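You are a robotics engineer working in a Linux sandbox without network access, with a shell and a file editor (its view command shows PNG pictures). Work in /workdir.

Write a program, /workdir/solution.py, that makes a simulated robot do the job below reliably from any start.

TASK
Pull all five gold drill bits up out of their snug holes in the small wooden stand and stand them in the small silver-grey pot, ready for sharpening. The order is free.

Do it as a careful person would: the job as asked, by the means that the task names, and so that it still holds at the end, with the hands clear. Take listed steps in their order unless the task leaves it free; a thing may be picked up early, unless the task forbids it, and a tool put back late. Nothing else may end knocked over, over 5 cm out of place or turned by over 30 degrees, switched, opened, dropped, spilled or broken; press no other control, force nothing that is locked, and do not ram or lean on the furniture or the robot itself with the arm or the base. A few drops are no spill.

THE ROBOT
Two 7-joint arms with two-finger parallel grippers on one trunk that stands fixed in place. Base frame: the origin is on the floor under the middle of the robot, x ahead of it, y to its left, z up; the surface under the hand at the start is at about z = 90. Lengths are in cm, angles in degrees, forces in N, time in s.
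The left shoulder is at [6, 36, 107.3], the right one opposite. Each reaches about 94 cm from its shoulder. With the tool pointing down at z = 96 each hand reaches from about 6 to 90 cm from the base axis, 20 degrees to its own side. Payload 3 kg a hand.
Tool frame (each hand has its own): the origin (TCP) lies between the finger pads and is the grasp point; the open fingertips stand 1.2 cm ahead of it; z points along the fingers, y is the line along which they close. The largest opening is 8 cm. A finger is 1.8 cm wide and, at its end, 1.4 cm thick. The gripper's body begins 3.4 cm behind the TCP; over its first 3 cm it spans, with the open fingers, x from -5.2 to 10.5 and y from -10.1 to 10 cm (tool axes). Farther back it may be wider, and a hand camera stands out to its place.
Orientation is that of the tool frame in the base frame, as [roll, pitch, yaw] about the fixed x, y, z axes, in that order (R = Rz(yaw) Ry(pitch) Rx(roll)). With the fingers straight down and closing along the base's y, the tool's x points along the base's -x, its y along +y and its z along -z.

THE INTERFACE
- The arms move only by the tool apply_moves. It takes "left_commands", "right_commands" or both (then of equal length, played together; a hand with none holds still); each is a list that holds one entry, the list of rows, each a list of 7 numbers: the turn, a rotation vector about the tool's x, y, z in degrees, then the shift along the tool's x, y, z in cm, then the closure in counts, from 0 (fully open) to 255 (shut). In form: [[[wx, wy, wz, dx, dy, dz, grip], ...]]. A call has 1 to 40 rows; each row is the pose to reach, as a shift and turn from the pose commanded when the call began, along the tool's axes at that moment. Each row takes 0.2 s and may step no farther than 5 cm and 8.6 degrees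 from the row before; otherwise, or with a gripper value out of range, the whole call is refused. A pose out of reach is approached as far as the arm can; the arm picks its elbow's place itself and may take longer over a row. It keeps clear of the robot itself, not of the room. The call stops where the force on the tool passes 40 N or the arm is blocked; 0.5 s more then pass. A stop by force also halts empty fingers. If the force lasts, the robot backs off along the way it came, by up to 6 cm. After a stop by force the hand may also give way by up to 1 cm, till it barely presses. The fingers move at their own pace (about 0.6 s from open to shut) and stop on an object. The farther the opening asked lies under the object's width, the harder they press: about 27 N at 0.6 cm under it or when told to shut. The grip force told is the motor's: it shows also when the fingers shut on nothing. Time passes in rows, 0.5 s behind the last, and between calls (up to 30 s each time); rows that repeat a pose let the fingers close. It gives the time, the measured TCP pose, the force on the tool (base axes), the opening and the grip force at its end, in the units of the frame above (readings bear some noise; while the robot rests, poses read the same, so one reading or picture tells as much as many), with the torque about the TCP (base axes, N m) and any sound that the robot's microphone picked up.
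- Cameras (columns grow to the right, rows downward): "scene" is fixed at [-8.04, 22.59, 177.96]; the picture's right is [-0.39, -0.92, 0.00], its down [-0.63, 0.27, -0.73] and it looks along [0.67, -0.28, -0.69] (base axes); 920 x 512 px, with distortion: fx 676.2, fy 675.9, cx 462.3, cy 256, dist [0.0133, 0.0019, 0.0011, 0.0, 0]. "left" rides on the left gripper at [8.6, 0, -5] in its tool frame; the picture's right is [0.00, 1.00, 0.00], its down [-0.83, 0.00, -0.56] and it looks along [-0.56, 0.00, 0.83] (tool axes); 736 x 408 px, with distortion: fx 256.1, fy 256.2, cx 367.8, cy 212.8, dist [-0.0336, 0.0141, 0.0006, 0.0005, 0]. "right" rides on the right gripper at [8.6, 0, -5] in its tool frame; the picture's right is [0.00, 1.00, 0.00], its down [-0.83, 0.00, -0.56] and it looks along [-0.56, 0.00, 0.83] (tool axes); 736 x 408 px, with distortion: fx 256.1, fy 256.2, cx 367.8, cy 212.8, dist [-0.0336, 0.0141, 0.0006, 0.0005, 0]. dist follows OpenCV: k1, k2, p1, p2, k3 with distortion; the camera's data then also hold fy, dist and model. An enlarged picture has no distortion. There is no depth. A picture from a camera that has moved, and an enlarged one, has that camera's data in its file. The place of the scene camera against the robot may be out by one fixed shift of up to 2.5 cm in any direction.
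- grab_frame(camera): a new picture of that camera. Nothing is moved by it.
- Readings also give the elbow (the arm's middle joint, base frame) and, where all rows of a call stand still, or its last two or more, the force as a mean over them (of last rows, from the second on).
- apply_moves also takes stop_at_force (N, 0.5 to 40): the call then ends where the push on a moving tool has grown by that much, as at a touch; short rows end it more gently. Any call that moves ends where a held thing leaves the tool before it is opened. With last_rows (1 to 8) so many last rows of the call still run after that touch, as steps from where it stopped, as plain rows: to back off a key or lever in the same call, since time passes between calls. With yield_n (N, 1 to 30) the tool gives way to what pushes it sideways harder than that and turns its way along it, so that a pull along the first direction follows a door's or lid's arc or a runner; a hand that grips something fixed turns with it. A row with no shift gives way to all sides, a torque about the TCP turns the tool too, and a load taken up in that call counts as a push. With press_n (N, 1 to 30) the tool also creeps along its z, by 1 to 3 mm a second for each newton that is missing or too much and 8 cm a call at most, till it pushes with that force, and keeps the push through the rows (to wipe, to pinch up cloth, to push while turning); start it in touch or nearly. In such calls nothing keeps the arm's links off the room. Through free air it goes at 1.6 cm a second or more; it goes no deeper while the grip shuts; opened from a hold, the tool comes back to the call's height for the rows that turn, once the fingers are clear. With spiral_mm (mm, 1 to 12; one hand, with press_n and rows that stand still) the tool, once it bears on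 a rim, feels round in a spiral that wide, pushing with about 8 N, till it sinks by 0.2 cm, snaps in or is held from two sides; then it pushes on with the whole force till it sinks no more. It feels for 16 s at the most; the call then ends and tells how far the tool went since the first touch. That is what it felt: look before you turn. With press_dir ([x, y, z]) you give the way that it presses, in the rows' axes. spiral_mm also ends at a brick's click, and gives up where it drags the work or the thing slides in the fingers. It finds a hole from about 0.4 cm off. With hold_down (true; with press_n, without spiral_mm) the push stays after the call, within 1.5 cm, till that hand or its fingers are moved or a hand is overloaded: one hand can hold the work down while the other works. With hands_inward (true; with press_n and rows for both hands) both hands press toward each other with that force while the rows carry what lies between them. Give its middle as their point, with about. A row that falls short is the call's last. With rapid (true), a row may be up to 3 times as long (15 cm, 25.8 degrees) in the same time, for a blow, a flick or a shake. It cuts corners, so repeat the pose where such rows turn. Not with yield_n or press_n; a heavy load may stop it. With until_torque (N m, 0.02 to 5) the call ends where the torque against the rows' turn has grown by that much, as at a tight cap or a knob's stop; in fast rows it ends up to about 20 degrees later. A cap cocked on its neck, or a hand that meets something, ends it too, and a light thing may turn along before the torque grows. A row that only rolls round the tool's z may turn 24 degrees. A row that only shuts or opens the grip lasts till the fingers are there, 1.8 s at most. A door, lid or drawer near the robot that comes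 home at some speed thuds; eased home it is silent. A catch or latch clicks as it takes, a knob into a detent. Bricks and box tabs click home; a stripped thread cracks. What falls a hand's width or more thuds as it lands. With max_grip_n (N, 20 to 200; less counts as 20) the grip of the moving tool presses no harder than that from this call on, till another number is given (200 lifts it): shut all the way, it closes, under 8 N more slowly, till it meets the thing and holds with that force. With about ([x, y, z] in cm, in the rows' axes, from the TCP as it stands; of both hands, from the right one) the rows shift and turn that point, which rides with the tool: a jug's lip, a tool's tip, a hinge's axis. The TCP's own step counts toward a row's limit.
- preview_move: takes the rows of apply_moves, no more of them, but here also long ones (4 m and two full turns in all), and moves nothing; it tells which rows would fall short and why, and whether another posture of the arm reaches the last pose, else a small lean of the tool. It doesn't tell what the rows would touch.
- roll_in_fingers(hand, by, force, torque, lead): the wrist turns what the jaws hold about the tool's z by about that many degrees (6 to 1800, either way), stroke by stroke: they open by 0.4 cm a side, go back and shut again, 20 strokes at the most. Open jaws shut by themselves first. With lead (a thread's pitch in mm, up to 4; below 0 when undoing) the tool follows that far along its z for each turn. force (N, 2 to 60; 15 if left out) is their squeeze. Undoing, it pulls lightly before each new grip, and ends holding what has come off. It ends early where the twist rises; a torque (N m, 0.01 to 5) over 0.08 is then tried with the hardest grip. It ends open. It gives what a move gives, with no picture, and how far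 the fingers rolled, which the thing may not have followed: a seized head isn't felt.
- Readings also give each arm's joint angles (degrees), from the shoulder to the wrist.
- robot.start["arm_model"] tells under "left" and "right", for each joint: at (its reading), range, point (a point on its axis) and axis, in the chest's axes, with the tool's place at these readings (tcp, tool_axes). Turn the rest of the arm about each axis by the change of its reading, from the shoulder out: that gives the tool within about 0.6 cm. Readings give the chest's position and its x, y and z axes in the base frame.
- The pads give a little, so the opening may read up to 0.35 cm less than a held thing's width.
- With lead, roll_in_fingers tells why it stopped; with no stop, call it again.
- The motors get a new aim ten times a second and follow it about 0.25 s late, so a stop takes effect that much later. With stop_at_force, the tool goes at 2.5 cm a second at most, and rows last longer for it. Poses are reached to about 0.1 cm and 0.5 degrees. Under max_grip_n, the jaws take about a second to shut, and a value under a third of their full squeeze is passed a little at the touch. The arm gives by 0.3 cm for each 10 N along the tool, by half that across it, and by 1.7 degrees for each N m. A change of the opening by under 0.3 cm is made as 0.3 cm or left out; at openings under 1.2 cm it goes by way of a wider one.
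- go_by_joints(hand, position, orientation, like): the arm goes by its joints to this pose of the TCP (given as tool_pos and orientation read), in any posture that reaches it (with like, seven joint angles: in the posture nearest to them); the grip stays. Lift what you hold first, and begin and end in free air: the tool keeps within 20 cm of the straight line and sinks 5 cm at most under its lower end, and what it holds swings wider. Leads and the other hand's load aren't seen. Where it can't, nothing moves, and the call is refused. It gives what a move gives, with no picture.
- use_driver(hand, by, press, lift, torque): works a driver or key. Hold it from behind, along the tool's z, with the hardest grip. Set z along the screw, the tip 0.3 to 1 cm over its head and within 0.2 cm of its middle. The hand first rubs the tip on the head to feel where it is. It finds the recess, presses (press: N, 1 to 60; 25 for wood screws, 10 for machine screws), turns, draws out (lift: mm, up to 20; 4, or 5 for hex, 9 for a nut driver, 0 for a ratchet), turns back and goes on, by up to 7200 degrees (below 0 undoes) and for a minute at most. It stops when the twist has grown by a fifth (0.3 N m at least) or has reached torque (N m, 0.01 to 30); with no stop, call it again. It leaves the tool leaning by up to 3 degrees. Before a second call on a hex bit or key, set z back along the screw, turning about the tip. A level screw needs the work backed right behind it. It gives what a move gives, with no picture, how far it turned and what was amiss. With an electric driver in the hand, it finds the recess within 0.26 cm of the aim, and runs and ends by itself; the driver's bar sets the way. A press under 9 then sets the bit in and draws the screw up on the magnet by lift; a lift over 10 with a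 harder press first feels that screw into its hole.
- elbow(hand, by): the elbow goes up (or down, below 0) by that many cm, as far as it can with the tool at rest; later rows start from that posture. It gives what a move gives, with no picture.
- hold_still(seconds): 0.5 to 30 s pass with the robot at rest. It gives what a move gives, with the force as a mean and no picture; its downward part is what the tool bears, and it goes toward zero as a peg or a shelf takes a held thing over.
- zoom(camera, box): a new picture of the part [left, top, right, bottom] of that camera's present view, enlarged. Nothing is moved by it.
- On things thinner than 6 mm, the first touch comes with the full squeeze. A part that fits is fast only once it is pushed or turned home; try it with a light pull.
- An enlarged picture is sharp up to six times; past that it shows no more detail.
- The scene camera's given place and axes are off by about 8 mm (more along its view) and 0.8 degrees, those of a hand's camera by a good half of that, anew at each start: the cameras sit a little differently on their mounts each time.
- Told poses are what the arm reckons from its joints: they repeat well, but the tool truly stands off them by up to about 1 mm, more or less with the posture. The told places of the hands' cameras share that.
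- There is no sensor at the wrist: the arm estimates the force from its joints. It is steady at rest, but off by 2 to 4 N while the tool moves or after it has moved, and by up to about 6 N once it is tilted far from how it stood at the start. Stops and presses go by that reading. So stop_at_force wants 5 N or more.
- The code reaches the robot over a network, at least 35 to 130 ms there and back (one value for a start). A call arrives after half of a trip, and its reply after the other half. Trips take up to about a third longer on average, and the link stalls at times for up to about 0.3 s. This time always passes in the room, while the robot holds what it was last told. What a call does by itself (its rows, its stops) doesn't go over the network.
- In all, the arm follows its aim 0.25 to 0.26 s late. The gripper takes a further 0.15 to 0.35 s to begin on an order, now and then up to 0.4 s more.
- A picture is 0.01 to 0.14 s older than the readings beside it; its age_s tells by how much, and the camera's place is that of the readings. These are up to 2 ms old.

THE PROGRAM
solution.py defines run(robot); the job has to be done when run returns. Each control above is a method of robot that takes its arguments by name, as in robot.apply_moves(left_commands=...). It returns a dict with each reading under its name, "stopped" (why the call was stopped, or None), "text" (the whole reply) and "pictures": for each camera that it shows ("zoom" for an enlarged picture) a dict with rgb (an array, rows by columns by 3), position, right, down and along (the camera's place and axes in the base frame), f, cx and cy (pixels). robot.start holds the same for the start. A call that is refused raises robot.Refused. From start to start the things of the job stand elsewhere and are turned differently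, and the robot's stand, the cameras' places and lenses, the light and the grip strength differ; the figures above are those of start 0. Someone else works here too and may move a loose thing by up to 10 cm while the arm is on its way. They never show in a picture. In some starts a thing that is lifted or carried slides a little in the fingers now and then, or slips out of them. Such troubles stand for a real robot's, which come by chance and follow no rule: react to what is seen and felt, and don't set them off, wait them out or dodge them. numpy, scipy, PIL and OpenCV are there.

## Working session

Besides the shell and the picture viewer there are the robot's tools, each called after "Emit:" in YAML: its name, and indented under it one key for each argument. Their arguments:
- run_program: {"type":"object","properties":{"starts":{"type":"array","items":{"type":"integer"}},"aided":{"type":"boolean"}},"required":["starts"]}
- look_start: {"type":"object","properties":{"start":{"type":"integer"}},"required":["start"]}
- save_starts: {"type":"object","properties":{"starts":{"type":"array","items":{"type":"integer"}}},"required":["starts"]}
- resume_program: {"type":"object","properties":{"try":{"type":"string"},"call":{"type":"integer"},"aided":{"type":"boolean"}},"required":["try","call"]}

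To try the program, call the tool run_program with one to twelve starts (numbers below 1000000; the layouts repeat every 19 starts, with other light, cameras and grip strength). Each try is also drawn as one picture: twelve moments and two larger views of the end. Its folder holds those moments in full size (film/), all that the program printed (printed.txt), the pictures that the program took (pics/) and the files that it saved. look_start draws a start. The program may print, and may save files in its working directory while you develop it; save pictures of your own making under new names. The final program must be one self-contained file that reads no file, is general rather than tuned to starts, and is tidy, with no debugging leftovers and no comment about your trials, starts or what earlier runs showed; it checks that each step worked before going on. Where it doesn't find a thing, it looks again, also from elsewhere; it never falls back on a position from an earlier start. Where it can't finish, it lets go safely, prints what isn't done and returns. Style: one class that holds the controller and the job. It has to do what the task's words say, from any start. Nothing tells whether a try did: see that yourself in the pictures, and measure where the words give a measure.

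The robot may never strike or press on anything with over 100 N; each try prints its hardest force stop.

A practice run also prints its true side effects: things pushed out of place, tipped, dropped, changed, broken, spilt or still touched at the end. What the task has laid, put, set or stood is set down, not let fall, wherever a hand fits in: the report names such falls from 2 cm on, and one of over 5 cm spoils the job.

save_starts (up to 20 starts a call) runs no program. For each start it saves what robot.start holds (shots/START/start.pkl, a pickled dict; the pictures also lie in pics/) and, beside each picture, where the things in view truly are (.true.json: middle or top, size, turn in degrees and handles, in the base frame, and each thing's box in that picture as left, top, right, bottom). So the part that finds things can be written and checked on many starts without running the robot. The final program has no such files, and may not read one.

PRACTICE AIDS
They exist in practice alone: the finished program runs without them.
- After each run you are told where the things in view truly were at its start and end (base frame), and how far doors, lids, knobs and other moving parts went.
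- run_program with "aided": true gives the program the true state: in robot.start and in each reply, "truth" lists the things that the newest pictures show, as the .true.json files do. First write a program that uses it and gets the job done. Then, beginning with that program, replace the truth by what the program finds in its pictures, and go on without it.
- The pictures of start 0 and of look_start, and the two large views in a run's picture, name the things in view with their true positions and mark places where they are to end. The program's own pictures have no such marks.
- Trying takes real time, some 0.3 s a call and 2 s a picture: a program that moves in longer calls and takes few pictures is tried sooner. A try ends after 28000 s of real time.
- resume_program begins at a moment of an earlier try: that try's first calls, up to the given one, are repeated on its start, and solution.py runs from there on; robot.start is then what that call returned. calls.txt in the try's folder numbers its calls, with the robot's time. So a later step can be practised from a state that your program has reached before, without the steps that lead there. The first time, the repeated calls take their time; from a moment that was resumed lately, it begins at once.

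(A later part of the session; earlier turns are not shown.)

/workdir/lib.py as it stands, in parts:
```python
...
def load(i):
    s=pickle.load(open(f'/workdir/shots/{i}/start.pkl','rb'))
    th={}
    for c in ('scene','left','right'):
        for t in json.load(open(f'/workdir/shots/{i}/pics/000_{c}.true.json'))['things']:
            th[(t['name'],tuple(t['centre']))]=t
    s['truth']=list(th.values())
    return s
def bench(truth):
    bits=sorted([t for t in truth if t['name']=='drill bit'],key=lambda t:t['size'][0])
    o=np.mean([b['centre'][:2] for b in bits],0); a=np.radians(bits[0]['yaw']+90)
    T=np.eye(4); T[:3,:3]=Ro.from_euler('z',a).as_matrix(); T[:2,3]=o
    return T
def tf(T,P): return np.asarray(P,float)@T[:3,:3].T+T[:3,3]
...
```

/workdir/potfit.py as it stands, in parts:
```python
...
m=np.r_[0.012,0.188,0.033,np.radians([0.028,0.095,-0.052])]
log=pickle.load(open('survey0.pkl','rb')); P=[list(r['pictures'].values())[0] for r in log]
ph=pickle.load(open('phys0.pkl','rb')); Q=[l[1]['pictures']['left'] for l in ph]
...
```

View /tmp/a.png

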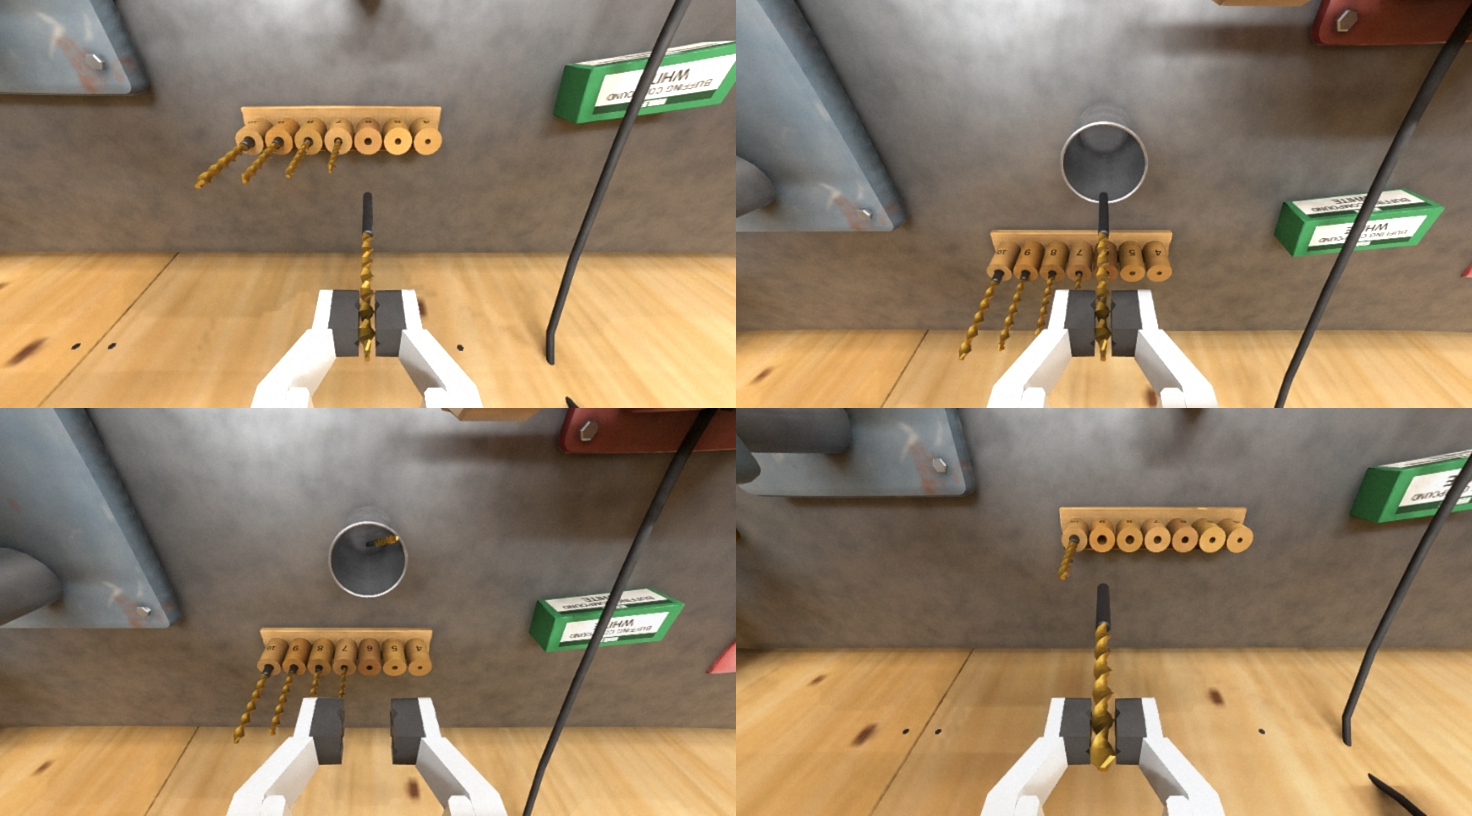

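```bash
mkdir -p /workdir/parts; cd /workdir/parts; cat > p0.py <<'E'
"""Pull five drill bits out of their wooden stand and stand them in the small grey pot.

All work is done in the bench frame, which the cameras tie to the screwed-down stand:
x points to the wall, y along the row of posts toward the small bores, z up from the floor.
Lengths are in cm, angles in radians, poses are 4 x 4 matrices.
"""
import cv2
import numpy as np
from scipy.ndimage import map_coordinates, maximum_filter
from scipy.optimize import least_squares
from scipy.sparse.csgraph import dijkstra
from scipy.spatial.distance import cdist
from scipy.spatial.transform import Rotation

HANDS = ("left", "right")
UP = np.array([0.0, 0.0, 1.0])
BENCH_TOP = 90.0
BIT_COUNT = 5

# The stand: a plank with a row of bored posts.
PLANK = np.array([-2.5, 2.5, -8.0, 14.0, BENCH_TOP, 90.8])
POSTS = np.arange(-6.0, 13.0, 3.0)
BORES = np.linspace(1.0, 0.4, 7)
POST_RADIUS, POST_TOP = 1.4, 94.8

# The pot: a thin tapered wall with a bright rim.
RIM_RADIUS, RIM_HEIGHT = 2.9, 98.42
POT_FLOOR, FLOOR_RADIUS, MOUTH_RADIUS = 90.4, 2.2, 2.7

# What is built in round the stand. Boxes are (x0, x1, y0, y1, z0, z1).
FIXED_BOXES = [
    (-52, 19, -130, 130, 60, BENCH_TOP), (19, 40, -130, 130, 60, 200),       # bench, wall
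    (-2.5, 19, -16, 130, 149.5, 200), (4, 19, -6, -4, 141, 150),             # shelf
    (-41, -3, -40, -18, 90, 93), (-39, -19, -39, -19, 106, 109),             # drill press
    (-26.5, -24, -38, -20, 109, 111.5), (-19, -6, -33.5, -24.5, 102, 109),
    (-37, -4, -35.5, -22.5, 134.5, 152), (-37.5, 9, -37, -21, 151, 162),
    (-27, -23, -23, -20, 141, 145), (-41, -36, -31, -27, 141, 147),
    (-39, -21, 22, 40, 90, 91), (-37, -23, 24, 38, 91, 100),                 # buffing machine
    (-38, -35, 25, 37, 105, 112), (-40, -37, 30, 32, 93.5, 97),
    (-50, -40, -5, 3, 90, 91), (-12, 2, 26, 40, 90, 94),                     # low things on the bench
    (0, 19, -70, -40, 90, 111), (-45, -15, -84, -62, 90, 112),               # cans, tapper
    (-40, -26, -84, -66, 112, 130),
    tuple(PLANK), (-POST_RADIUS, POST_RADIUS, -7.4, 13.4, 90, POST_TOP)]     # the stand
# Cylinders are (axis, middle, radius, half length).
FIXED_CYLINDERS = [
    (1, (-30, 10, 106), 7.5, 1.25), (1, (-30, 10, 106), 2.6, 1.75),          # buffing machine
    (1, (-30, 31, 106), 0.85, 21), (1, (-30, 31, 106), 6.6, 7.6),
    (1, (-30, 31, 106), 5.3, 9), (1, (-30, 52, 106), 7.5, 1.5),
    (2, (-10.5, -29, 114), 3.1, 21), (2, (2.5, -29, 142), 6.5, 10),          # drill press
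    (2, (-30, -29, 127), 6.8, 8), (2, (-47, 11, 92.4), 2.4, 2.4)]
# Rods are (one end, other end, radius).
FIXED_RODS = [((-23, 30, 94), (17, 23.5, 107), 0.8), ((-30, -29, 113), (-30, -29, 120), 0.5)]

# The distance map has cells of 1 cm and holds distances up to FAR.
MAP_ORIGIN, MAP_SHAPE, FAR = np.array([-105, -110, 70]), (131, 201, 115), 9.0


def unit(v):
    return v / np.maximum(np.linalg.norm(v, axis=-1, keepdims=True), 1e-9)


def circle(count):
    angle = np.arange(count) * 2 * np.pi / count
    return np.stack([np.cos(angle), np.sin(angle), 0 * angle], 1)


def pose_of(axes, position):
    pose = np.zeros(np.broadcast_shapes(np.shape(axes)[:-2], np.shape(position)[:-1]) + (4, 4))
    pose[..., :3, :3], pose[..., :3, 3], pose[..., 3, 3] = axes, position, 1
    return pose


def turn(vector):
    return Rotation.from_rotvec(vector).as_matrix()


def apply(pose, points):
    """Points (k, 3) carried by one pose, or by each of a stack of poses."""
    return np.asarray(points, float) @ np.swapaxes(pose[..., :3, :3], -1, -2) + pose[..., None, :3, 3]


def shifted(pose, by):
    return pose_of(pose[..., :3, :3], pose[..., :3, 3] + by)


def rod_distance(points, start, end):
    along = end - start
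    share = np.clip(((points - start) * along).sum(-1) / (along * along).sum(-1), 0, 1)
    return np.linalg.norm(points - start - share[..., None] * along, axis=-1)


def sample(image, pixels, outside=0.0):
    return map_coordinates(image, [pixels[..., 1], pixels[..., 0]], order=1, cval=outside)


def peaks(score, spacing, count):
    """Indices of the highest local maxima of an array."""
    found = np.argwhere(score == maximum_filter(score, spacing))
    return found[np.argsort(-score[tuple(found.T)])[:count]]


def bit_length(diameter):
    return 5.5 + 8 * diameter


class Trouble(Exception):
    """A step did not work out."""


class BitMover:
    """The controller and the job."""

    def __init__(self, robot):
        self.robot = robot
        self.reading = dict(robot.start)
        self.random = np.random.default_rng(1)
        self.to_bench = np.eye(4)
        self.mounts = {name: np.zeros(6) for name in HANDS + ("scene",)}
        self.views = [self.make_view(name, picture) for name, picture in robot.start["pictures"].items()]
        self.arms = {hand: self.make_arm(hand) for hand in HANDS}
        self.hand = HANDS[0]
        self.grip = {hand: 0 for hand in HANDS}
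        self.bits = []
        self.held = None
        self.pot = None
        self.fixed_map = self.map = self.make_fixed_map()

E
cat > p1.py <<'E'
    # ---------------------------------------------------------------- the arms' geometry

    def make_arm(self, hand):
        """Joint axes, limits and a covering of balls, at the arm's start posture in the base frame."""
        start = self.robot.start
        model = start["arm_model"][hand]
        chest = pose_of(np.transpose(start["chest axes"]), start["chest position"])
        axis = unit(np.array(model["axis"]) @ chest[:3, :3].T)
        point = apply(chest, model["point"])
        tool = chest @ pose_of(Rotation.from_matrix(np.transpose(model["tool_axes"])).as_matrix(), model["tcp"])
        side = np.sign(axis[0, 2])
        shoulder, elbow, wrist, flange = point[[0, 3, 4, 6]]
        upper = unit(point[2] - shoulder)
        fore = axis[4] * np.sign(axis[4] @ (wrist - elbow))
        back = -tool[:3, 2]
        balls = [(0, shoulder - k * UP, 7.0) for k in (10, 18, 26)]
        balls += [(1, shoulder + k * axis[1], 6.2) for k in (-7, 0, 7)]
        balls += [(1, shoulder + k * upper, 6.3) for k in (9, 16, 23)]
        balls += [(2, (shoulder + 25 * upper + elbow) / 2 + k * axis[3], 5.5) for k in (-3, 3)]
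        balls += [(3, elbow + k * axis[3], 5.8) for k in (-6, 0, 6)]
        balls += [(3, (wrist - 31.4 * fore + elbow) / 2 + k * axis[3], 5.5) for k in (-3, 3)]
        balls += [(3, wrist - k * fore, 6.0) for k in (29.4, 25.4)]
        balls += [(4, wrist - a * fore + side * b * axis[5], r) for a, b, r in (
            (22, 0, 6), (18, 3, 5.5), (14, 6.5, 4.3), (10.5, 8, 4), (7, 8.5, 4.3), (3.5, 8, 5), (0, 7.5, 5.7), (0, 4, 5.7))]
        balls += [(5, wrist, 5.4), (5, (wrist + flange + 10.7 * back) / 2, 5.2)]
        balls += [(5, flange + k * back, 5.0) for k in (9.7, 14.2)]
        link, centre, radius = map(np.array, zip(*balls))
        return dict(axis=axis, point=point, zero=np.radians(model["at"]), limits=np.radians(model["range"]),
                    tool=tool, side=side, link=link, centre=np.c_[centre, np.ones(len(link))], radius=radius)

    def hand_balls(self, opening, hand=None):
        """Balls (x, y, z, radius) in the tool frame that cover the gripper; the first twelve are the fingers."""
        balls = []
        for side in (-1, 1):
            balls += [(x, side * (opening / 2 + 0.72), z, 0.75) for x in (-0.35, 0.35) for z in (0.55, -0.1)]
            balls += [(0, side * (opening / 2 + 1.5), -1.5, 1.05), (0, side * (opening / 2 + 1.7), -2.8, 1.15)]
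        balls += [(x, y, -4.3, 0.85) for x in (-1, 1) for y in np.linspace(-9.4, 9.4, 13)]
        balls += [(0, y, z, r) for z, r in ((-6, 2.2), (-8.7, 2.7)) for y in np.linspace(r - 10.5, 10.5 - r, 7)]
        balls += [(x, y, z, 1.2) for x in (-1.1, 1.1) for y in (-9.2, 9.2) for z in (-6, -8, -10)]
        balls += [(-4.25, y, z, 1.45) for y in (-0.7, 0.7) for z in (-5.7, -7.5)]
        balls += [(x, 0, 0.4 * x - 10.7, 0.85) for x in (3.5, 5, 6.5)] + [(9.4, 0, -6.8, 2.1)]
        balls += [(x, y, -13.6, 2.5) for x in (-1.3, 1.3) for y in (4.5, 7)] + [(0, 0, -13.8, 4.9), (0, -8, -11.8, 2.6)]
        return np.array(balls) * [1, -self.arms[hand or self.hand]["side"], 1, 1]

    def tool_balls(self):
        """The gripper as it is now, with the bit that it holds."""
        balls = self.hand_balls(self.reading[self.hand + "_width"])
        if self.held:
            line = np.linspace(*self.held["in_hand"], 10)
            balls = np.vstack([balls, np.c_[line, np.full(len(line), 0.6)]])
        return balls

    def joints(self, hand=None):
        return np.radians(self.reading[(hand or self.hand) + "_joint angles"])

    def tool(self):
        axes = Rotation.from_euler("xyz", self.reading[self.hand + "_orientation"], degrees=True).as_matrix()
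        return self.to_bench @ pose_of(axes, self.reading[self.hand + "_tool_pos"])

    def chain(self, postures, hand=None):
        """For each posture, how its seven links have moved, and the tool's pose."""
        arm = self.arms[hand or self.hand]
        frame, links = self.to_bench, []
        for axis, point, angle in zip(arm["axis"], arm["point"], (np.atleast_2d(postures) - arm["zero"]).T):
            axes = turn(angle[:, None] * axis)
            frame = frame @ pose_of(axes, point - axes @ point)
            links.append(frame)
        return np.stack(links, 1), frame @ arm["tool"]

    def solve(self, postures, goals, rounds=30):
        """Damped least-squares inverse kinematics: postures that keep off the limits, and which of them arrived."""
        arm = self.arms[self.hand]
        low, high = arm["limits"].T + [[0.2], [-0.2]]
        for _ in range(rounds):
            links, tools = self.chain(postures)
            axes = np.einsum("nkij,kj->nki", links[..., :3, :3], arm["axis"])
            points = np.einsum("nkij,kj->nki", links[..., :3, :3], arm["point"]) + links[..., :3, 3]
            twist = Rotation.from_matrix(goals[..., :3, :3] @ tools[:, :3, :3].transpose(0, 2, 1)).as_rotvec()
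            error = np.hstack([(goals[..., :3, 3] - tools[:, :3, 3]) / 30, twist])
            jacobian = np.concatenate([np.cross(axes, tools[:, None, :3, 3] - points) / 30, axes], 2)
            gram = jacobian.transpose(0, 2, 1) @ jacobian + 0.002 * np.eye(6)
            step = (jacobian @ np.linalg.solve(gram, error[..., None]))[..., 0]
            postures = np.clip(postures + step / np.maximum(1, abs(step).max(1, keepdims=True) / 0.4), low, high)
        return postures, abs(error).max(1) < 0.003

    def link_balls(self, links, hand=None):
        arm = self.arms[hand or self.hand]
        return np.einsum("nkij,kj->nki", links[:, arm["link"], :3], arm["centre"])

    # ---------------------------------------------------------------- free room

    @staticmethod
    def stamp(grid, low, high, distance):
        """Enter a solid that lies between two corners, given its distance function, into a map."""
        first = np.clip(np.floor(low - FAR - MAP_ORIGIN), 0, MAP_SHAPE).astype(int)
        last = np.clip(np.ceil(high + FAR + 1 - MAP_ORIGIN), 0, MAP_SHAPE).astype(int)
        window = tuple(map(slice, first, last))
        if (last > first).all():
            points = np.stack(np.mgrid[window], -1).astype(np.float32) + MAP_ORIGIN.astype(np.float32)
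            grid[window] = np.minimum(grid[window], distance(points))

    @staticmethod
    def overshoot(excess):
        return np.linalg.norm(np.maximum(excess, 0), axis=-1) + np.minimum(excess.max(-1), 0)

    def stamp_box(self, grid, box):
        low, high = np.array(box[::2], float), np.array(box[1::2], float)
        self.stamp(grid, low, high, lambda p: self.overshoot(np.maximum(low - p, p - high)))

    def stamp_cylinder(self, grid, axis, middle, radius, half):
        reach = np.where(np.arange(3) == axis, half, radius)

        def distance(points):
            offset = points - middle
            radial = np.linalg.norm(np.delete(offset, axis, -1), axis=-1)
            return self.overshoot(np.stack([abs(offset[..., axis]) - half, radial - radius], -1))
        self.stamp(grid, middle - reach, middle + reach, distance)

    def stamp_rod(self, grid, start, end, radius):
        start, end = np.array(start, float), np.array(end, float) + 1e-3
        self.stamp(grid, np.minimum(start, end) - radius, np.maximum(start, end) + radius,
                   lambda p: rod_distance(p, start, end) - radius)

    def make_fixed_map(self):
        grid = np.full(MAP_SHAPE, FAR, np.float32)
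        for box in FIXED_BOXES:
            self.stamp_box(grid, box)
        for cylinder in FIXED_CYLINDERS:
            self.stamp_cylinder(grid, *cylinder)
        for rod in FIXED_RODS:
            self.stamp_rod(grid, *rod)
        return grid

    def map_robot(self):
        """Add the trunk and the resting arm to what is built in."""
        other = HANDS[self.hand == "left"]
        self.room_map = self.fixed_map.copy()
        self.stamp_rod(self.room_map, *apply(self.to_bench, [[-8, 0, 60], [-8, 0, 190]]), 7)
        links, tools = self.chain(self.joints(other), other)
        centres = np.vstack([self.link_balls(links, other)[0],
                             apply(tools[0], [[0, 0, -2], [0, -7, -7], [0, 0, -9], [0, 7, -7], [8, 0, -7]])])
        for centre, radius in zip(centres, np.r_[self.arms[other]["radius"] + 2, 7, 7, 8, 7, 6]):
            self.stamp_rod(self.room_map, centre, centre, radius)
        self.map_things()

    def map_things(self, without=()):
        """Add the pot and the bits, as far as they are known."""
        self.map = self.room_map.copy()
        if self.pot is not None:
            self.stamp_cylinder(self.map, 2, np.r_[self.pot, 94.25], 3.0, 4.25)
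        for bit in self.bits:
            if bit["ends"] is not None and not any(bit is other for other in without):
                self.stamp_rod(self.map, *bit["ends"], bit["diameter"] / 2)

    def distance(self, points, grid=None):
        cells = np.moveaxis(points - MAP_ORIGIN, -1, 0)
        return map_coordinates(self.map if grid is None else grid, cells, order=1, mode="nearest")

    def ball_room(self, tools, balls, grid=None):
        return (self.distance(apply(tools, balls[:, :3]), grid) - balls[:, 3]).min(-1)

    def arm_room(self, links, tools):
        """The least gap of the arm's links to the room, and of the hand to its own arm."""
        arm = self.arms[self.hand]
        centres = self.link_balls(links)
        gap = (self.distance(centres) - arm["radius"])[:, arm["link"] > 1].min(1) - 0.7
        corners = apply(tools, [[9.4, 0, -6.8], [0, -8.5, -9], [0, 8.5, -9], [0, 0, 0], [0, 0, 10]])
        inner = arm["link"] < 5
        apart = np.linalg.norm(corners[:, :, None] - centres[:, None, inner], axis=-1) - arm["radius"][inner] - 3.5
        return np.minimum(gap, 3 * apart.min((1, 2)))

    def room(self, postures, balls):
        links, tools = self.chain(postures)
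        return np.minimum(self.arm_room(links, tools), self.ball_room(tools, balls))

E
cat > p2.py <<'E'
    # ---------------------------------------------------------------- pictures

    @staticmethod
    def make_view(camera, picture):
        rgb = cv2.GaussianBlur(np.asarray(picture["rgb"], np.float32)[..., :3], (0, 0), 0.8)
        red, green, blue = np.moveaxis(rgb, -1, 0)
        warmth = np.minimum((red - blue) / (red + blue + 12), 1.8 * (green - blue) / (green + blue + 12))
        axes = np.transpose([picture["right"], picture["down"], picture["along"]])
        lens = picture.get("dist")
        return dict(camera=camera, pose=pose_of(Rotation.from_matrix(axes).as_matrix(), picture["position"]),
                    focus=np.array([picture["f"], picture.get("fy", picture["f"])]),
                    centre=np.array([picture["cx"], picture["cy"]]), lens=np.zeros(5) if lens is None else lens,
                    size=np.array(red.shape[::-1]), warmth=warmth, wood=(red - 0.7 * blue) / 400,
                    light=np.log(rgb.mean(-1) + 10))

    def snap(self, camera=None):
        camera = camera or self.hand
        return self.make_view(camera, self.robot.grab_frame(camera=camera)["pictures"][camera])

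    def camera_pose(self, view):
        mount = self.mounts[view["camera"]]
        return self.to_bench @ view["pose"] @ pose_of(turn(mount[3:]), mount[:3])

    def project(self, view, points, pose=None):
        """Pixels of points; those behind the camera land far outside the picture."""
        pose = self.camera_pose(view) if pose is None else pose
        local = (points - pose[..., :3, 3]) @ pose[..., :3, :3]
        x, y = np.moveaxis(np.clip(local[..., :2] / np.maximum(local[..., 2:], 1e-3), -3, 3), -1, 0)
        k1, k2, p1, p2, k3 = view["lens"]
        r2 = np.minimum(x * x + y * y, 3.5)
        gain = 1 + r2 * (k1 + r2 * (k2 + r2 * k3))
        bent = np.stack([x * gain + 2 * p1 * x * y + p2 * (r2 + 2 * x * x),
                         y * gain + 2 * p2 * x * y + p1 * (r2 + 2 * y * y)], -1)
        return view["centre"] + view["focus"] * bent

    def plan_view(self, view, layer, xs, ys, height, outside):
        """A layer of the picture as seen from above on a level plane, indexed [x, y]."""
        points = np.stack(np.meshgrid(xs, ys, [height], indexing="ij"), -1)[:, :, 0]
        return sample(layer, self.project(view, points), outside)

    # ---------------------------------------------------------------- finding the stand

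    @staticmethod
    def stand_edges(eye):
        """Points on the stand's edges as seen from an eye, and the edges' directions."""
        ring = circle(24)
        points, directions = [], []
        for y in POSTS:
            points.append([0, y, POST_TOP] + POST_RADIUS * ring)
            directions.append(np.cross(UP, ring))
            bearing = np.arctan2(eye[1] - y, eye[0])
            spread = np.arccos(min(1, POST_RADIUS / np.hypot(eye[1] - y, eye[0])))
            for angle in (bearing - spread, bearing + spread):
                foot = np.array([POST_RADIUS * np.cos(angle), y + POST_RADIUS * np.sin(angle), 0])
                points.append(foot + np.linspace(PLANK[5] + 0.6, POST_TOP - 0.4, 6)[:, None] * UP)
                directions.append([UP] * 6)
        corners = PLANK[[[0, 2], [1, 2], [1, 3], [0, 3]]]
        for side, count in enumerate((10, 30, 10, 30)):
            for z in PLANK[4:]:
                start, end = np.r_[corners[side - 4], z], np.r_[corners[side - 3], z]
                points.append(start + (end - start) * np.linspace(0.08, 0.92, count)[:, None])
                directions.append([unit(end - start)] * count)
        return np.vstack(points), np.vstack(directions)

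    def outline(self, view, solids, scale=1):
        """A mask of convex solids, each given by its corners."""
        mask = np.zeros(view["size"][::-1] * scale, np.uint8)
        for solid in solids:
            pixels = np.round((self.project(view, solid) + 0.5) * scale - 0.5).astype(np.int32)
            cv2.fillConvexPoly(mask, cv2.convexHull(pixels), 1)
        return mask

    @staticmethod
    def drum(middle, radius, heights):
        return np.vstack([np.r_[middle, z] + radius * circle(24) for z in heights])

    def find_stand_edges(self, view, reach):
        """Where the stand's outline really runs, searched across the expected outline."""
        points, directions = self.stand_edges(self.camera_pose(view)[:3, 3])
        pixels = self.project(view, points)
        normals = unit(self.project(view, points + 0.01 * directions) - pixels)[:, ::-1] * [1, -1]
        cuts = np.linspace(PLANK[2], PLANK[3], 7)
        solids = [self.drum((0, y), POST_RADIUS, (PLANK[5], POST_TOP)) for y in POSTS]
        solids += [np.array([[x, y, z] for x in PLANK[:2] for y in pair for z in PLANK[4:]]) for pair in zip(cuts, cuts[1:])]
        body = self.outline(view, solids, 3)
        bits = self.outline(view, [self.drum((0, y), 0.8, (POST_TOP, 104.5)) for y in POSTS[:BIT_COUNT]])

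        def inside(offset):
            return sample(body, (pixels + offset * normals + 0.5) * 3 - 0.5) > 0
        normals[inside(1.2) & ~inside(-1.2)] *= -1
        usable = inside(-0.8) & inside(-3) & ~inside(0.8) & ~inside(4) & (sample(bits, pixels + 2 * normals) == 0)
        usable &= ((pixels > reach + 3) & (pixels < view["size"] - reach - 4)).all(1)
        offsets = np.arange(-reach, reach + 0.01, 0.25)
        across = pixels[:, None] + offsets[:, None] * normals[:, None]
        drop = sample(view["wood"], across - normals[:, None]) - sample(view["wood"], across + normals[:, None])
        best = drop.argmax(1)
        usable &= (drop.max(1) > 0.012) & (best > 0) & (best < len(offsets) - 1)
        return points[usable], (pixels + (offsets[best, None] - 0.35) * normals)[usable], normals[usable]

    def set_bench(self, place):
        self.bench_place = np.array(place, float)
        self.to_bench = np.linalg.inv(pose_of(turn(place[3] * UP), place[:3]))

    def fit_stand(self, views, reaches, with_mounts=True):
        """Fit the bench frame, and how the cameras sit on their mounts, to the stand's outline.

        Returns how many edge points agree in each view.
        """
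        cameras = sorted({view["camera"] for view in views}) if with_mounts else []
        slack = np.ravel([[2.0] * 3 + [0.015] * 3 if name == "scene" else [0.5] * 3 + [0.01] * 3 for name in cameras])

        def misses(values):
            self.set_bench(values[:4])
            self.mounts.update(zip(cameras, values[4:].reshape(-1, 6)))
            return [((self.project(view, points) - pixels) * normals).sum(1)
                    for view, (points, pixels, normals) in zip(views, edges)]

        values = np.concatenate([self.bench_place] + [self.mounts[name] for name in cameras])
        for reach in reaches:
            edges = [self.find_stand_edges(view, reach) for view in views]
            values = least_squares(lambda v: np.concatenate(misses(v) + [v[4:] / slack, v[2:3] / 0.05]), values,
                                   loss="soft_l1", f_scale=0.5, x_scale="jac", max_nfev=15).x
            agreeing = [int((abs(miss) < 0.7).sum()) for miss in misses(values)]
        return agreeing

    def stand_guesses(self, view):
        """Places (x, y, 0, heading) in the base frame where a short strip of wood lies on a dull ground."""
        self.set_bench(np.zeros(4))
        xs, ys = np.arange(0, 130, 0.5), np.arange(-120, 120, 0.5)
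        wood = self.plan_view(view, np.clip((view["warmth"] - 0.2) / 0.15, 0, 1), xs, ys, 92.8, 0.3)
        x, y = np.mgrid[-17:17.1:0.5, -17:17.1:0.5]
        headings = np.radians(np.arange(0, 180, 5))
        scores = []
        for heading in headings:
            across, along = abs(x * np.cos(heading) + y * np.sin(heading)), abs(y * np.cos(heading) - x * np.sin(heading))
            core = (across < 1.8) & (along < 10.5)
            ground = (across < 7) & (along < 16) & ((across > 4.5) | (along > 13))
            ends = (across < 2) & (along > 12.5) & (along < 16)
            kernel = core / core.sum() - 0.6 * ground / ground.sum() - 0.4 * ends / ends.sum()
            scores.append(cv2.filter2D(wood, -1, kernel.astype(np.float32)))
        score, turned = np.max(scores, 0), np.argmax(scores, 0)
        guesses = []
        for i, j in peaks(score, 17, 4):
            middle, heading = np.array([xs[i], ys[j], 0]), headings[turned[i, j]]
            heading += np.pi * (middle @ turn(heading * UP)[:, 0] < 0)
            if score[i, j] > 0.4:
                guesses.append(np.r_[middle - POSTS.mean() * turn(heading * UP)[:, 1], heading])
        return guesses

    def gold_along(self, view, starts, ends, diameter):
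        """How plainly a warm-coloured rod stands out from its sides along each line, from 0 to 1."""
        points = np.linspace(starts, ends, 16, axis=-2)
        sight = points - self.camera_pose(view)[:3, 3]
        aside = unit(np.cross(sight, (ends - starts)[..., None, :])) * (diameter / 2 + 0.45)
        middle, left, right = (sample(view["warmth"], self.project(view, points + k * aside)) for k in (0, -1, 1))
        return np.clip((middle - (left + right) / 2) / 0.2, 0, 1).mean(-1)

    def post_scores(self, view):
        feet = np.outer(POSTS, [0, 1, 0]) + PLANK[5] * UP
        return self.gold_along(view, feet + 6.5 * UP, feet + np.outer(bit_length(BORES) - 0.3, UP), 0.8)

    def spot_stand(self, views):
        """Set the bench frame from the one view that shows the stand best. Returns that view, if any."""
        best, found = 0, None
        for view in views:
            for guess in self.stand_guesses(view):
                self.set_bench(guess)
                agreeing = self.fit_stand([view], (10, 6, 4, 3), with_mounts=False)[0]
                posts = np.outer(POSTS, [0, 1, 0]) + 93.5 * UP
                wooden = (sample(view["warmth"], self.project(view, posts)) > 0.22).mean()
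                gold = np.sort(self.post_scores(view))[-BIT_COUNT:].mean()
                quality = agreeing * wooden * (0.3 + gold)
                self.trace(view["camera"], self.bench_place, agreeing, wooden, gold, quality)
                if quality > max(best, 15):
                    best, found = quality, (view, self.bench_place)
        self.set_bench(found[1] if found else np.zeros(4))
        return found and found[0]

    # ---------------------------------------------------------------- finding the pot

    def rim_score(self, inner, rim, outer):
        return 0.6 * np.clip((rim - inner) / 0.25, -1, 1) + 0.4 * np.clip((rim - outer) / 0.15, -0.5, 1)

    def pot_guesses(self, view, low=(-56, -48), high=(19, 48)):
        """Places, with scores, where a bright grey ring of the rim's size shows at the rim's height."""
        cell, pad = 0.16, 24
        xs, ys = (np.arange(a - pad * cell, b + pad * cell, cell) for a, b in zip(low, high))
        light = self.plan_view(view, view["light"], xs, ys, RIM_HEIGHT, np.nan)
        grey = np.nan_to_num(self.plan_view(view, view["warmth"], xs, ys, RIM_HEIGHT, np.nan), nan=1) < 0.22

        def at(plan, offset):
            i, j = pad + np.round(offset[:2] / cell).astype(int)
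            return plan[i:i + len(xs) - 2 * pad, j:j + len(ys) - 2 * pad]
        score = 0
        for way in circle(28):
            ring = (at(light, way * (RIM_RADIUS + k)) for k in (-0.5, 0, 0.5))
            score = score + np.nan_to_num(self.rim_score(*ring)) * at(grey, way * RIM_RADIUS) / 28
        return [(score[i, j], np.array([xs[i + pad], ys[j + pad]])) for i, j in peaks(score, 15, 3)]

    def fit_pot(self, views, guess):
        """The rim's middle fitted to the views, and for each view the share of the rim that agrees."""
        ring = RIM_RADIUS * circle(60)

        def misses(middle):
            return [((self.project(view, np.r_[middle, RIM_HEIGHT] + ring) - pixels) * normals).sum(1)[seen]
                    for view, (pixels, normals, seen) in zip(views, ridges)]

        for reach in (5, 3, 2.5):
            ridges = []
            for view in views:
                pixels = self.project(view, np.r_[guess, RIM_HEIGHT] + ring)
                normals = unit(np.roll(pixels, 1, 0) - np.roll(pixels, -1, 0))[:, ::-1] * [1, -1]
                across = pixels[:, None] + np.arange(-reach, reach + 0.1, 0.2)[:, None] * normals[:, None]
                left, middle, right = (sample(view["light"], across + k * normals[:, None], np.nan) for k in (-2.5, 0, 2.5))
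                ridge = np.nan_to_num(2 * middle - left - right)
                found = across[np.arange(len(ring)), ridge.argmax(1)]
                ridges.append((found, normals, (ridge.max(1) > 0.12) & (sample(view["warmth"], found) < 0.22)))
            if sum(seen.sum() for _, _, seen in ridges) < 8:
                return guess, np.zeros(len(views))
            guess = least_squares(lambda m: np.concatenate(misses(m)), guess, loss="cauchy", f_scale=0.7).x
        return guess, np.array([(abs(miss) < 1.2).sum() / len(ring) for miss in misses(guess)])

    def trace(self, *a):
        if getattr(self, 'verbose', 0): print(*[np.round(x, 2) if not isinstance(x, str) else x for x in a])

E
cd /workdir; cat > t_stand.py <<'E'
import sys,time,types,glob
from lib import load,bench,tf,np
src=''.join(open(f).read() for f in sorted(glob.glob('/workdir/parts/p*.py'))); core=types.ModuleType('core'); exec(compile(src,'core','exec'),core.__dict__)
class R: pass
def mk(i):
    r=R(); r.start=load(i); return core.BitMover(r),r.start
if __name__=='__main__':
    fm=None
    for i in map(int,sys.argv[1:]) if len(sys.argv)>1 else range(38):
        t=time.time(); b,s=mk(i); t1=time.time(); core.BitMover.make_fixed_map=lambda self,m=b.fixed_map:m
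        T=bench(s['truth']); L=[]; b.trace=lambda *a:L.append(a)
        v=b.spot_stand(b.views); 
        def err(p): return np.r_[tf(np.linalg.inv(T),p[:3])[:2],(np.degrees(p[3]-np.arctan2(T[1,0],T[0,0]))+180)%360-180]
        good=[f'{a[0][0]}{a[2]}/{a[4]:.2f}/{a[5]:.0f}' for a in L if abs(err(a[1])[:2]).max()<5]; bad=sorted([(round(a[5]),a[0][0],a[2],round(float(a[4]),2)) for a in L if abs(err(a[1])[:2]).max()>=5])[-1:]
        print(i,v and v['camera'],err(b.bench_place).round(1),good,'bad',bad,'%.1f %.1f'%(t1-t,time.time()-t1))
E
python t_stand.py
```

```text
0 scene [ 0.7 -1.2  0.7] ['s86/0.99/111', 'l84/0.88/99'] bad [(30, 'r', 49, 0.32)] 0.4 1.2
1 left [-0.1 -0.1 -1. ] ['l74/0.73/76'] bad [(21, 'l', 59, 0.06)] 0.0 1.3
2 left [ 0.8  0.4 -0.6] ['s46/0.94/57', 'l91/0.62/84'] bad [(12, 'r', 34, 0.04)] 0.0 1.2
3 left [0.5 0.1 0.8] ['s48/0.99/62', 'l84/0.92/102'] bad [(17, 'r', 65, 0.0)] 0.0 1.1
4 right [0.7 0.6 0.7] ['s78/1.00/101', 'r83/0.97/105'] bad [(34, 'r', 66, 0.21)] 0.0 1.1
5 left [-0.1 -0.3  1.1] ['s62/0.91/75', 'l88/0.96/111'] bad [(20, 'l', 36, 0.5)] 0.0 1.1
6 right [0.7 0.3 0.1] ['s42/0.28/25', 'r97/0.92/118', 'l67/1.00/87'] bad [(15, 'l', 34, 0.48)] 0.0 1.1
7 left [ 0.7 -0.5  0.4] ['l93/0.83/105'] bad [(48, 's', 45, 0.76)] 0.0 1.2
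8 left [ 0.4 -0.1  0.3] ['s77/0.59/69', 'l90/0.90/108'] bad [(28, 'l', 63, 0.14)] 0.0 1.2
9 left [0.5 0.1 1.1] ['s71/1.00/92', 'l86/0.88/101'] bad [(36, 'l', 80, 0.14)] 0.0 1.3
10 left [-0.4  0.2  0.6] ['s70/0.99/90', 'l88/0.94/109'] bad [(22, 's', 64, 0.05)] 0.0 1.2
11 left [-0.6 -0.1 -0.6] ['s65/0.85/75', 'l67/0.97/85'] bad [(17, 'r', 48, 0.05)] 0.0 1.2
12 scene [ 1.4 -1.9  0.7] ['s44/0.83/50', 'r31/0.00/9'] bad [(12, 'l', 37, 0.02)] 0.0 1.3
13 scene [1.4 0.2 0.3] ['s65/1.00/84', 'r48/0.23/15', 'l80/0.39/55'] bad [(33, 'l', 59, 0.26)] 0.0 1.1
14 left [-0.  -0.7  0.1] ['s57/0.73/59', 'r19/0.61/17', 'l70/0.95/88'] bad [(25, 's', 66, 0.08)] 0.0 1.0
15 left [ 0.3 -0.  -0. ] ['s81/0.99/104', 'l92/0.95/115'] bad [(23, 's', 35, 0.36)] 0.0 1.1
16 left [ 0.4 -0.6  0.1] ['s60/0.90/72', 'l62/0.98/79'] bad [(23, 'r', 64, 0.06)] 0.0 1.1
17 scene [1.6 0.  0.6] ['s84/1.00/109', 'r84/0.93/104'] bad [(19, 'r', 86, 0.0)] 0.0 1.1
18 left [0.5 0.1 1.3] ['s59/0.79/64', 'l80/0.88/95'] bad [(22, 'l', 59, 0.07)] 0.0 1.1
19 left [ 0.9 -0.3  0.2] ['s89/0.71/90', 'l82/0.83/92'] bad [(10, 'l', 22, 0.13)] 0.0 1.2
20 left [ 0.5 -0.5  0.6] ['s52/0.92/64', 'l52/0.96/65'] bad [(23, 'l', 56, 0.12)] 0.0 1.1
21 scene [ 1.   0.3 -0.5] ['s74/0.99/96', 'l78/0.89/93'] bad [(26, 'l', 60, 0.13)] 0.0 1.2
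22 left [-0.8 -0.4  0. ] ['s49/0.99/63', 'l87/0.51/70'] bad [(15, 'r', 44, 0.03)] 0.0 1.2
23 right [ 0.3 -0.2  0.6] ['s65/1.00/84', 'r74/0.99/95'] bad [(17, 'r', 33, 0.21)] 0.0 1.2
24 left [-0.1 -0.1  1.1] ['s62/0.94/77', 'l87/0.96/109'] bad [(26, 'l', 72, 0.2)] 0.0 1.1
25 right [-0.1  0.4  0.8] ['s76/0.81/84', 'r88/0.83/100', 'l68/0.95/85'] bad [(17, 's', 19, 0.62)] 0.0 1.1
26 left [ 1.  -0.2  0.3] ['s61/0.83/59', 's72/0.82/69', 's57/0.82/55', 's59/0.82/56', 'l75/0.96/94'] bad [(20, 'r', 47, 0.13)] 0.0 1.2
27 left [ 0.1 -0.   0.7] ['s70/0.99/91', 'l89/0.86/103'] bad [(21, 'l', 48, 0.13)] 0.0 1.3
28 scene [-0.2 -2.  -0.1] ['s55/0.59/49'] bad [(28, 'l', 52, 0.23)] 0.0 1.2
29 left [ 1.  -0.9  1. ] ['s51/0.99/66', 'r7/0.21/3', 'l60/0.88/71'] bad [(23, 'r', 66, 0.11)] 0.0 1.2
30 left [ 0.7 -0.3  0.4] ['s82/0.58/72', 'l76/0.85/88'] bad [(19, 'r', 55, 0.04)] 0.0 1.1
31 scene [-0.5  0.6 -0. ] ['s151/0.70/152', 'r61/0.14/27'] bad [(15, 's', 48, 0.01)] 0.0 1.2
32 left [ 0.3 -0.5  0.8] ['s66/0.88/78', 'r52/0.36/20', 'l65/0.94/81'] bad [(58, 'r', 65, 0.59)] 0.0 1.2
33 right [1.  0.4 0.5] ['s15/0.14/6', 'r77/0.82/86', 'l67/0.97/85'] bad [(17, 'r', 37, 0.24)] 0.0 1.2
34 left [-0.   0.1  0.5] ['s67/0.98/74', 's13/0.44/10', 'l91/0.96/115'] bad [(15, 'l', 47, 0.01)] 0.0 1.1
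35 left [ 0.3 -0.1 -0.1] ['s62/0.66/59', 'l100/0.78/108'] bad [(22, 'l', 61, 0.12)] 0.0 1.2
36 right [0.5 0.4 0.3] ['s66/0.96/83', 'r89/0.91/108'] bad [(11, 'l', 43, 0.01)] 0.0 1.2
37 left [-0.1 -0.1  0.5] ['s55/0.97/70', 'l76/0.79/83'] bad [(16, 'r', 47, 0.03)] 0.0 1.2
```

```bash
cd /workdir; ls parts; python - <<'E'
p='/workdir/parts/p2.py'; s=open(p).read()
old=s[s.index("                posts = np.outer(POSTS, [0, 1, 0]) + 93.5 * UP"):s.index("                self.trace(view")]
new='''                gold = np.sort(self.post_scores(view))[-BIT_COUNT:].mean()
                wooden = self.stand_contrast(view)
                quality = agreeing * wooden * (0.3 + gold)
'''
s=s.replace(old,new)
s=s.replace('''    def spot_stand(self, views):''','''    def stand_contrast(self, view):
        """Near 1 where the whole stand shows as wood and the bench round it does not."""
        posts = np.outer(POSTS, [0, 1, 0])
        body = self.outline(view, [self.drum(post[:2], POST_RADIUS, (BENCH_TOP, POST_TOP)) for post in posts])
        near, far = (self.outline(view, [np.vstack([self.drum(post[:2], r, (BENCH_TOP, POST_TOP)) for post in posts])])
                     for r in (3.0, 5.5))
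        wood = view["warmth"] > 0.25
        shown = (sample(wood, self.project(view, posts + 93.5 * UP)) > 0).mean()
        return shown * max(0, wood[body > 0].sum() / (body.sum() + 1) - 2 * wood[far > near].sum() / ((far > near).sum() + 1))

    def spot_stand(self, views):''')
open(p,'w').write(s)
E
python t_stand.py | cut -c1-150
cat > t_pot.py <<'E'
from t_stand import *
for i in range(38):
    b,s=mk(i); core.BitMover.make_fixed_map=lambda self,m=b.fixed_map:m
    T=bench(s['truth']); b.to_bench=np.linalg.inv(T)
    pot=[tf(b.to_bench,t['centre'])[:2] for t in s['truth'] if 'pot' in t['name']] or [tf(np.linalg.inv(bench(load(i%19+19*(i<19))['truth'])),t['centre'])[:2] for t in load(i%19+19*(i<19))['truth'] if 'pot' in t['name']]
    pot=pot[0]; out=[];bad=(0,)
    t=time.time()
    for v in b.views:
        for sc,g in b.pot_guesses(v):
            g2,sh=b.fit_pot([v],g)
            if np.linalg.norm(g-pot)<(4.5 if v['camera']=='scene' else 1.8): out.append(f"{v['camera'][0]}{sc:.2f}/{sh[0]:.2f}")
            else: bad=max(bad,(round(float(sc),2),round(float(sh[0]),2),v['camera'][0],tuple(g.round().astype(int).tolist())))
    print(i,out,bad,'%.1f'%(time.time()-t))
E
python t_pot.py
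```

```text
p0.py
p1.py
p2.py
0 scene [ 0.7 -1.2  0.7] ['s86/0.99/98', 'l84/0.88/77'] bad [(4, 'l', 16, 0.14)] 0.3 1.4
1 left [-0.1 -0.1 -1. ] ['l74/0.73/39'] bad [(21, 'l', 59, 0.06)] 0.0 1.4
2 left [ 0.8  0.4 -0.6] ['s46/0.94/55', 'l91/0.62/71'] bad [(4, 'l', 28, 0.14)] 0.1 1.4
3 left [0.5 0.1 0.8] ['s48/0.99/59', 'l84/0.92/79'] bad [(7, 's', 37, 0.08)] 0.0 1.3
4 scene [3.6 0.9 1.3] ['s78/1.00/89', 'r83/0.97/88'] bad [(30, 'r', 66, 0.21)] 0.0 1.2
5 left [-0.1 -0.3  1.1] ['s62/0.91/72', 'l88/0.96/84'] bad [(12, 'l', 36, 0.5)] 0.0 1.3
6 right [0.7 0.3 0.1] ['s42/0.28/21', 'r97/0.92/103', 'l67/1.00/72'] bad [(7, 'l', 34, 0.48)] 0.0 1.3
7 left [ 0.7 -0.5  0.4] ['l93/0.83/92'] bad [(20, 's', 45, 0.76)] 0.0 1.4
8 left [ 0.4 -0.1  0.3] ['s77/0.59/40', 'l90/0.90/94'] bad [(3, 'l', 63, 0.14)] 0.0 1.4
9 scene [ 1.3  1.  -0.2] ['s71/1.00/81', 'l86/0.88/78'] bad [(30, 'l', 80, 0.14)] 0.0 1.5
10 left [-0.4  0.2  0.6] ['s70/0.99/67', 'l88/0.94/90'] bad [(5, 'r', 31, 0.04)] 0.0 1.4
11 left [-0.6 -0.1 -0.6] ['s65/0.85/66', 'l67/0.97/74'] bad [(4, 'l', 33, 0.11)] 0.0 1.4
12 scene [ 1.4 -1.9  0.7] ['s44/0.83/39', 'r31/0.00/7'] bad [(3, 's', 18, 0.36)] 0.0 1.4
13 scene [1.4 0.2 0.3] ['s65/1.00/76', 'r48/0.23/12', 'l80/0.39/37'] bad [(22, 'l', 59, 0.26)] 0.0 1.4
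14 left [-0.  -0.7  0.1] ['s57/0.73/55', 'r19/0.61/11', 'l70/0.95/74'] bad [(20, 's', 66, 0.08)] 0.1 1.3
15 left [ 0.3 -0.  -0. ] ['s81/0.99/89', 'l92/0.95/100'] bad [(11, 's', 35, 0.36)] 0.0 1.3
16 left [ 0.4 -0.6  0.1] ['s60/0.90/63', 'l62/0.98/66'] bad [(3, 's', 19, 0.18)] 0.0 1.3
17 scene [1.6 0.  0.6] ['s84/1.00/94', 'r84/0.93/90'] bad [(4, 's', 26, 0.02)] 0.1 1.3
18 left [0.5 0.1 1.3] ['s59/0.79/60', 'l80/0.88/61'] bad [(15, 'l', 59, 0.07)] 0.0 1.3
19 scene [-1.1 -0.7 -0. ] ['s89/0.71/86', 'l82/0.83/78'] bad [(2, 's', 9, 0.33)] 0.0 1.3
20 scene [ 0.2 -3.4 -0.6] ['s52/0.92/55', 'l52/0.96/38'] bad [(3, 's', 15, 0.08)] 0.0 1.2
21 scene [ 1.   0.3 -0.5] ['s74/0.99/83', 'l78/0.89/80'] bad [(4, 'r', 30, 0.05)] 0.0 1.2
22 left [-0.8 -0.4  0. ] ['s49/0.99/52', 'l87/0.51/62'] bad [(5, 's', 29, 0.12)] 0.0 1.2
23 right [ 0.3 -0.2  0.6] ['s65/1.00/73', 'r74/0.99/82'] bad [(13, 'r', 27, 0.19)] 0.0 1.1
24 left [-0.1 -0.1  1.1] ['s62/0.94/74', 'l87/0.96/83'] bad [(15, 'l', 72, 0.2)] 0.0 1.2
25 right [-0.1  0.4  0.8] ['s76/0.81/78', 'r88/0.83/84', 'l68/0.95/71'] bad [(11, 's', 19, 0.62)] 0.0 1.2
26 left [ 1.  -0.2  0.3] ['s61/0.83/44', 's72/0.82/51', 's57/0.82/40', 's59/0.82/41', 'l75/0.96/78'] bad [(4, 'r', 47, 0.13)] 0.0 1.2
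27 left [ 0.1 -0.   0.7] ['s70/0.99/85', 'l89/0.86/88'] bad [(3, 's', 13, 0.38)] 0.0 1.2
28 scene [-0.2 -2.  -0.1] ['s55/0.59/47'] bad [(19, 's', 69, 0.08)] 0.0 1.2
29 left [ 1.  -0.9  1. ] ['s51/0.99/49', 'r7/0.21/0', 'l60/0.88/60'] bad [(7, 'r', 66, 0.11)] 0.0 1.2
30 left [ 0.7 -0.3  0.4] ['s82/0.58/71', 'l76/0.85/76'] bad [(8, 's', 20, 0.48)] 0.0 1.2
31 scene [-0.5  0.6 -0. ] ['s151/0.70/115', 'r61/0.14/20'] bad [(6, 's', 48, 0.01)] 0.0 1.2
32 scene [ 0.9 -1.5 -0. ] ['s66/0.88/72', 'r52/0.36/16', 'l65/0.94/68'] bad [(3, 's', 69, 0.01)] 0.0 1.3
33 left [ 0.  -0.6 -0.3] ['s15/0.14/3', 'r77/0.82/65', 'l67/0.97/66'] bad [(3, 's', 11, 0.14)] 0.0 1.2
34 left [-0.   0.1  0.5] ['s67/0.98/47', 's13/0.44/3', 'l91/0.96/103'] bad [(7, 'l', 47, 0.01)] 0.0 1.2
35 left [ 0.3 -0.1 -0.1] ['s62/0.66/56', 'l100/0.78/74'] bad [(19, 'l', 61, 0.12)] 0.0 1.3
36 right [0.5 0.4 0.3] ['s66/0.96/78', 'r89/0.91/93'] bad [(6, 'l', 43, 0.01)] 0.0 1.2
37 left [-0.1 -0.1  0.5] ['s55/0.97/61', 'l76/0.79/71'] bad [(2, 's', 42, 0.01)] 0.0 1.2
0 ['s0.96/1.00', 'l0.92/1.00'] (0.31, 0.43, 's', (-49, -48)) 0.4
1 ['s0.58/0.68', 'l0.61/0.75'] (0.32, 0.43, 'l', (-12, 29)) 0.4
2 ['s0.91/1.00', 'r0.63/1.00', 'l0.68/1.00'] (0.39, 0.35, 'l', (-46, 1)) 0.4
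3 ['r0.86/1.00', 'l0.51/0.63'] (0.37, 0.52, 's', (-48, 12)) 0.5
4 ['s0.96/1.00', 'r0.98/1.00'] (0.32, 0.53, 's', (-11, 29)) 0.5
5 ['s0.81/1.00', 'l0.80/1.00'] (0.37, 0.43, 's', (-46, 11)) 0.4
6 ['s0.81/0.97', 'r0.90/1.00', 'l0.96/1.00'] (0.35, 0.48, 's', (10, -7)) 0.4
7 ['l0.86/1.00'] (0.54, 0.78, 's', (-28, 6)) 0.4
8 ['s0.57/1.00', 'l0.84/1.00'] (0.47, 0.32, 's', (-53, -22)) 0.4
9 ['s0.96/1.00', 'r0.91/1.00', 'l0.85/1.00'] (0.37, 0.27, 'r', (-47, -5)) 0.5
10 ['s0.62/0.87', 'r0.82/1.00', 'l0.69/0.98'] (0.41, 0.4, 'r', (-50, -48)) 0.4
11 ['s0.60/0.77', 's0.33/0.38'] (0.34, 0.35, 's', (-45, 0)) 0.4
12 ['s0.43/0.50'] (0.37, 0.42, 's', (-28, 7)) 0.4
13 ['s0.33/0.38', 'l0.58/0.65'] (0.39, 0.5, 'r', (-51, -47)) 0.4
14 ['s0.56/0.57', 'r0.26/0.25', 'l0.57/0.75'] (0.38, 0.43, 's', (-44, 13)) 0.5
15 ['s0.73/0.80'] (0.38, 0.62, 's', (-9, 31)) 0.5
16 ['s0.93/1.00'] (0.39, 0.47, 's', (-46, 11)) 0.4
17 ['s0.88/1.00', 'r0.99/1.00'] (0.37, 0.27, 'r', (-46, 1)) 0.4
18 ['s0.58/0.97', 'r0.46/0.67', 'l0.44/0.55'] (0.35, 0.4, 's', (-45, 14)) 0.4
19 ['s0.46/0.62', 'l0.66/0.83'] (0.49, 0.43, 's', (-54, -13)) 0.4
20 ['s0.74/0.63', 'l0.84/0.90'] (0.36, 0.67, 'l', (-9, 34)) 0.4
21 ['s0.54/0.53', 'r0.51/1.00', 'l0.89/1.00'] (0.37, 0.37, 'r', (-48, -7)) 0.5
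22 ['s0.80/0.95', 'r0.84/1.00'] (0.37, 0.32, 's', (-48, 4)) 0.5
23 ['s0.83/0.97', 'r0.47/0.52'] (0.37, 0.32, 'l', (-41, 28)) 0.5
24 ['s0.82/0.98', 'l0.72/0.97'] (0.39, 0.23, 'l', (-46, 0)) 0.5
25 ['s0.73/0.85', 'r0.77/1.00', 'l0.83/0.93'] (0.37, 0.28, 'l', (-30, 7)) 0.4
26 ['s0.84/1.00'] (0.4, 0.5, 's', (-56, 4)) 0.4
27 ['s0.70/1.00', 'l0.94/1.00'] (0.42, 0.37, 's', (-30, -16)) 0.5
28 ['s0.59/0.67', 'r0.94/1.00', 'l0.99/0.97'] (0.4, 0.35, 's', (-46, 12)) 0.5
29 ['s0.71/0.92', 'r0.83/1.00', 'l0.76/1.00'] (0.39, 0.5, 'r', (-51, -48)) 0.5
30 ['s0.46/0.58'] (0.38, 0.42, 's', (-37, 11)) 0.5
31 ['s0.56/0.67'] (0.36, 0.65, 's', (-45, 10)) 0.4
32 [] (0.47, 0.57, 'l', (-11, 34)) 0.4
33 ['s0.41/0.50', 'l0.43/0.60'] (0.38, 0.38, 's', (-46, 14)) 0.4
34 ['s0.58/0.58'] (0.38, 0.42, 's', (-48, 11)) 0.5
35 ['s0.60/0.63', 's0.30/0.33', 'r0.96/1.00', 'l0.88/1.00'] (0.37, 0.33, 's', (-44, 11)) 0.5
36 ['s0.81/1.00', 'r1.00/1.00'] (0.39, 0.38, 'r', (-46, 10)) 0.5
37 ['s0.66/0.68', 'r0.40/0.65', 'l0.74/0.88'] (0.41, 0.37, 'r', (-47, -5)) 0.4
```

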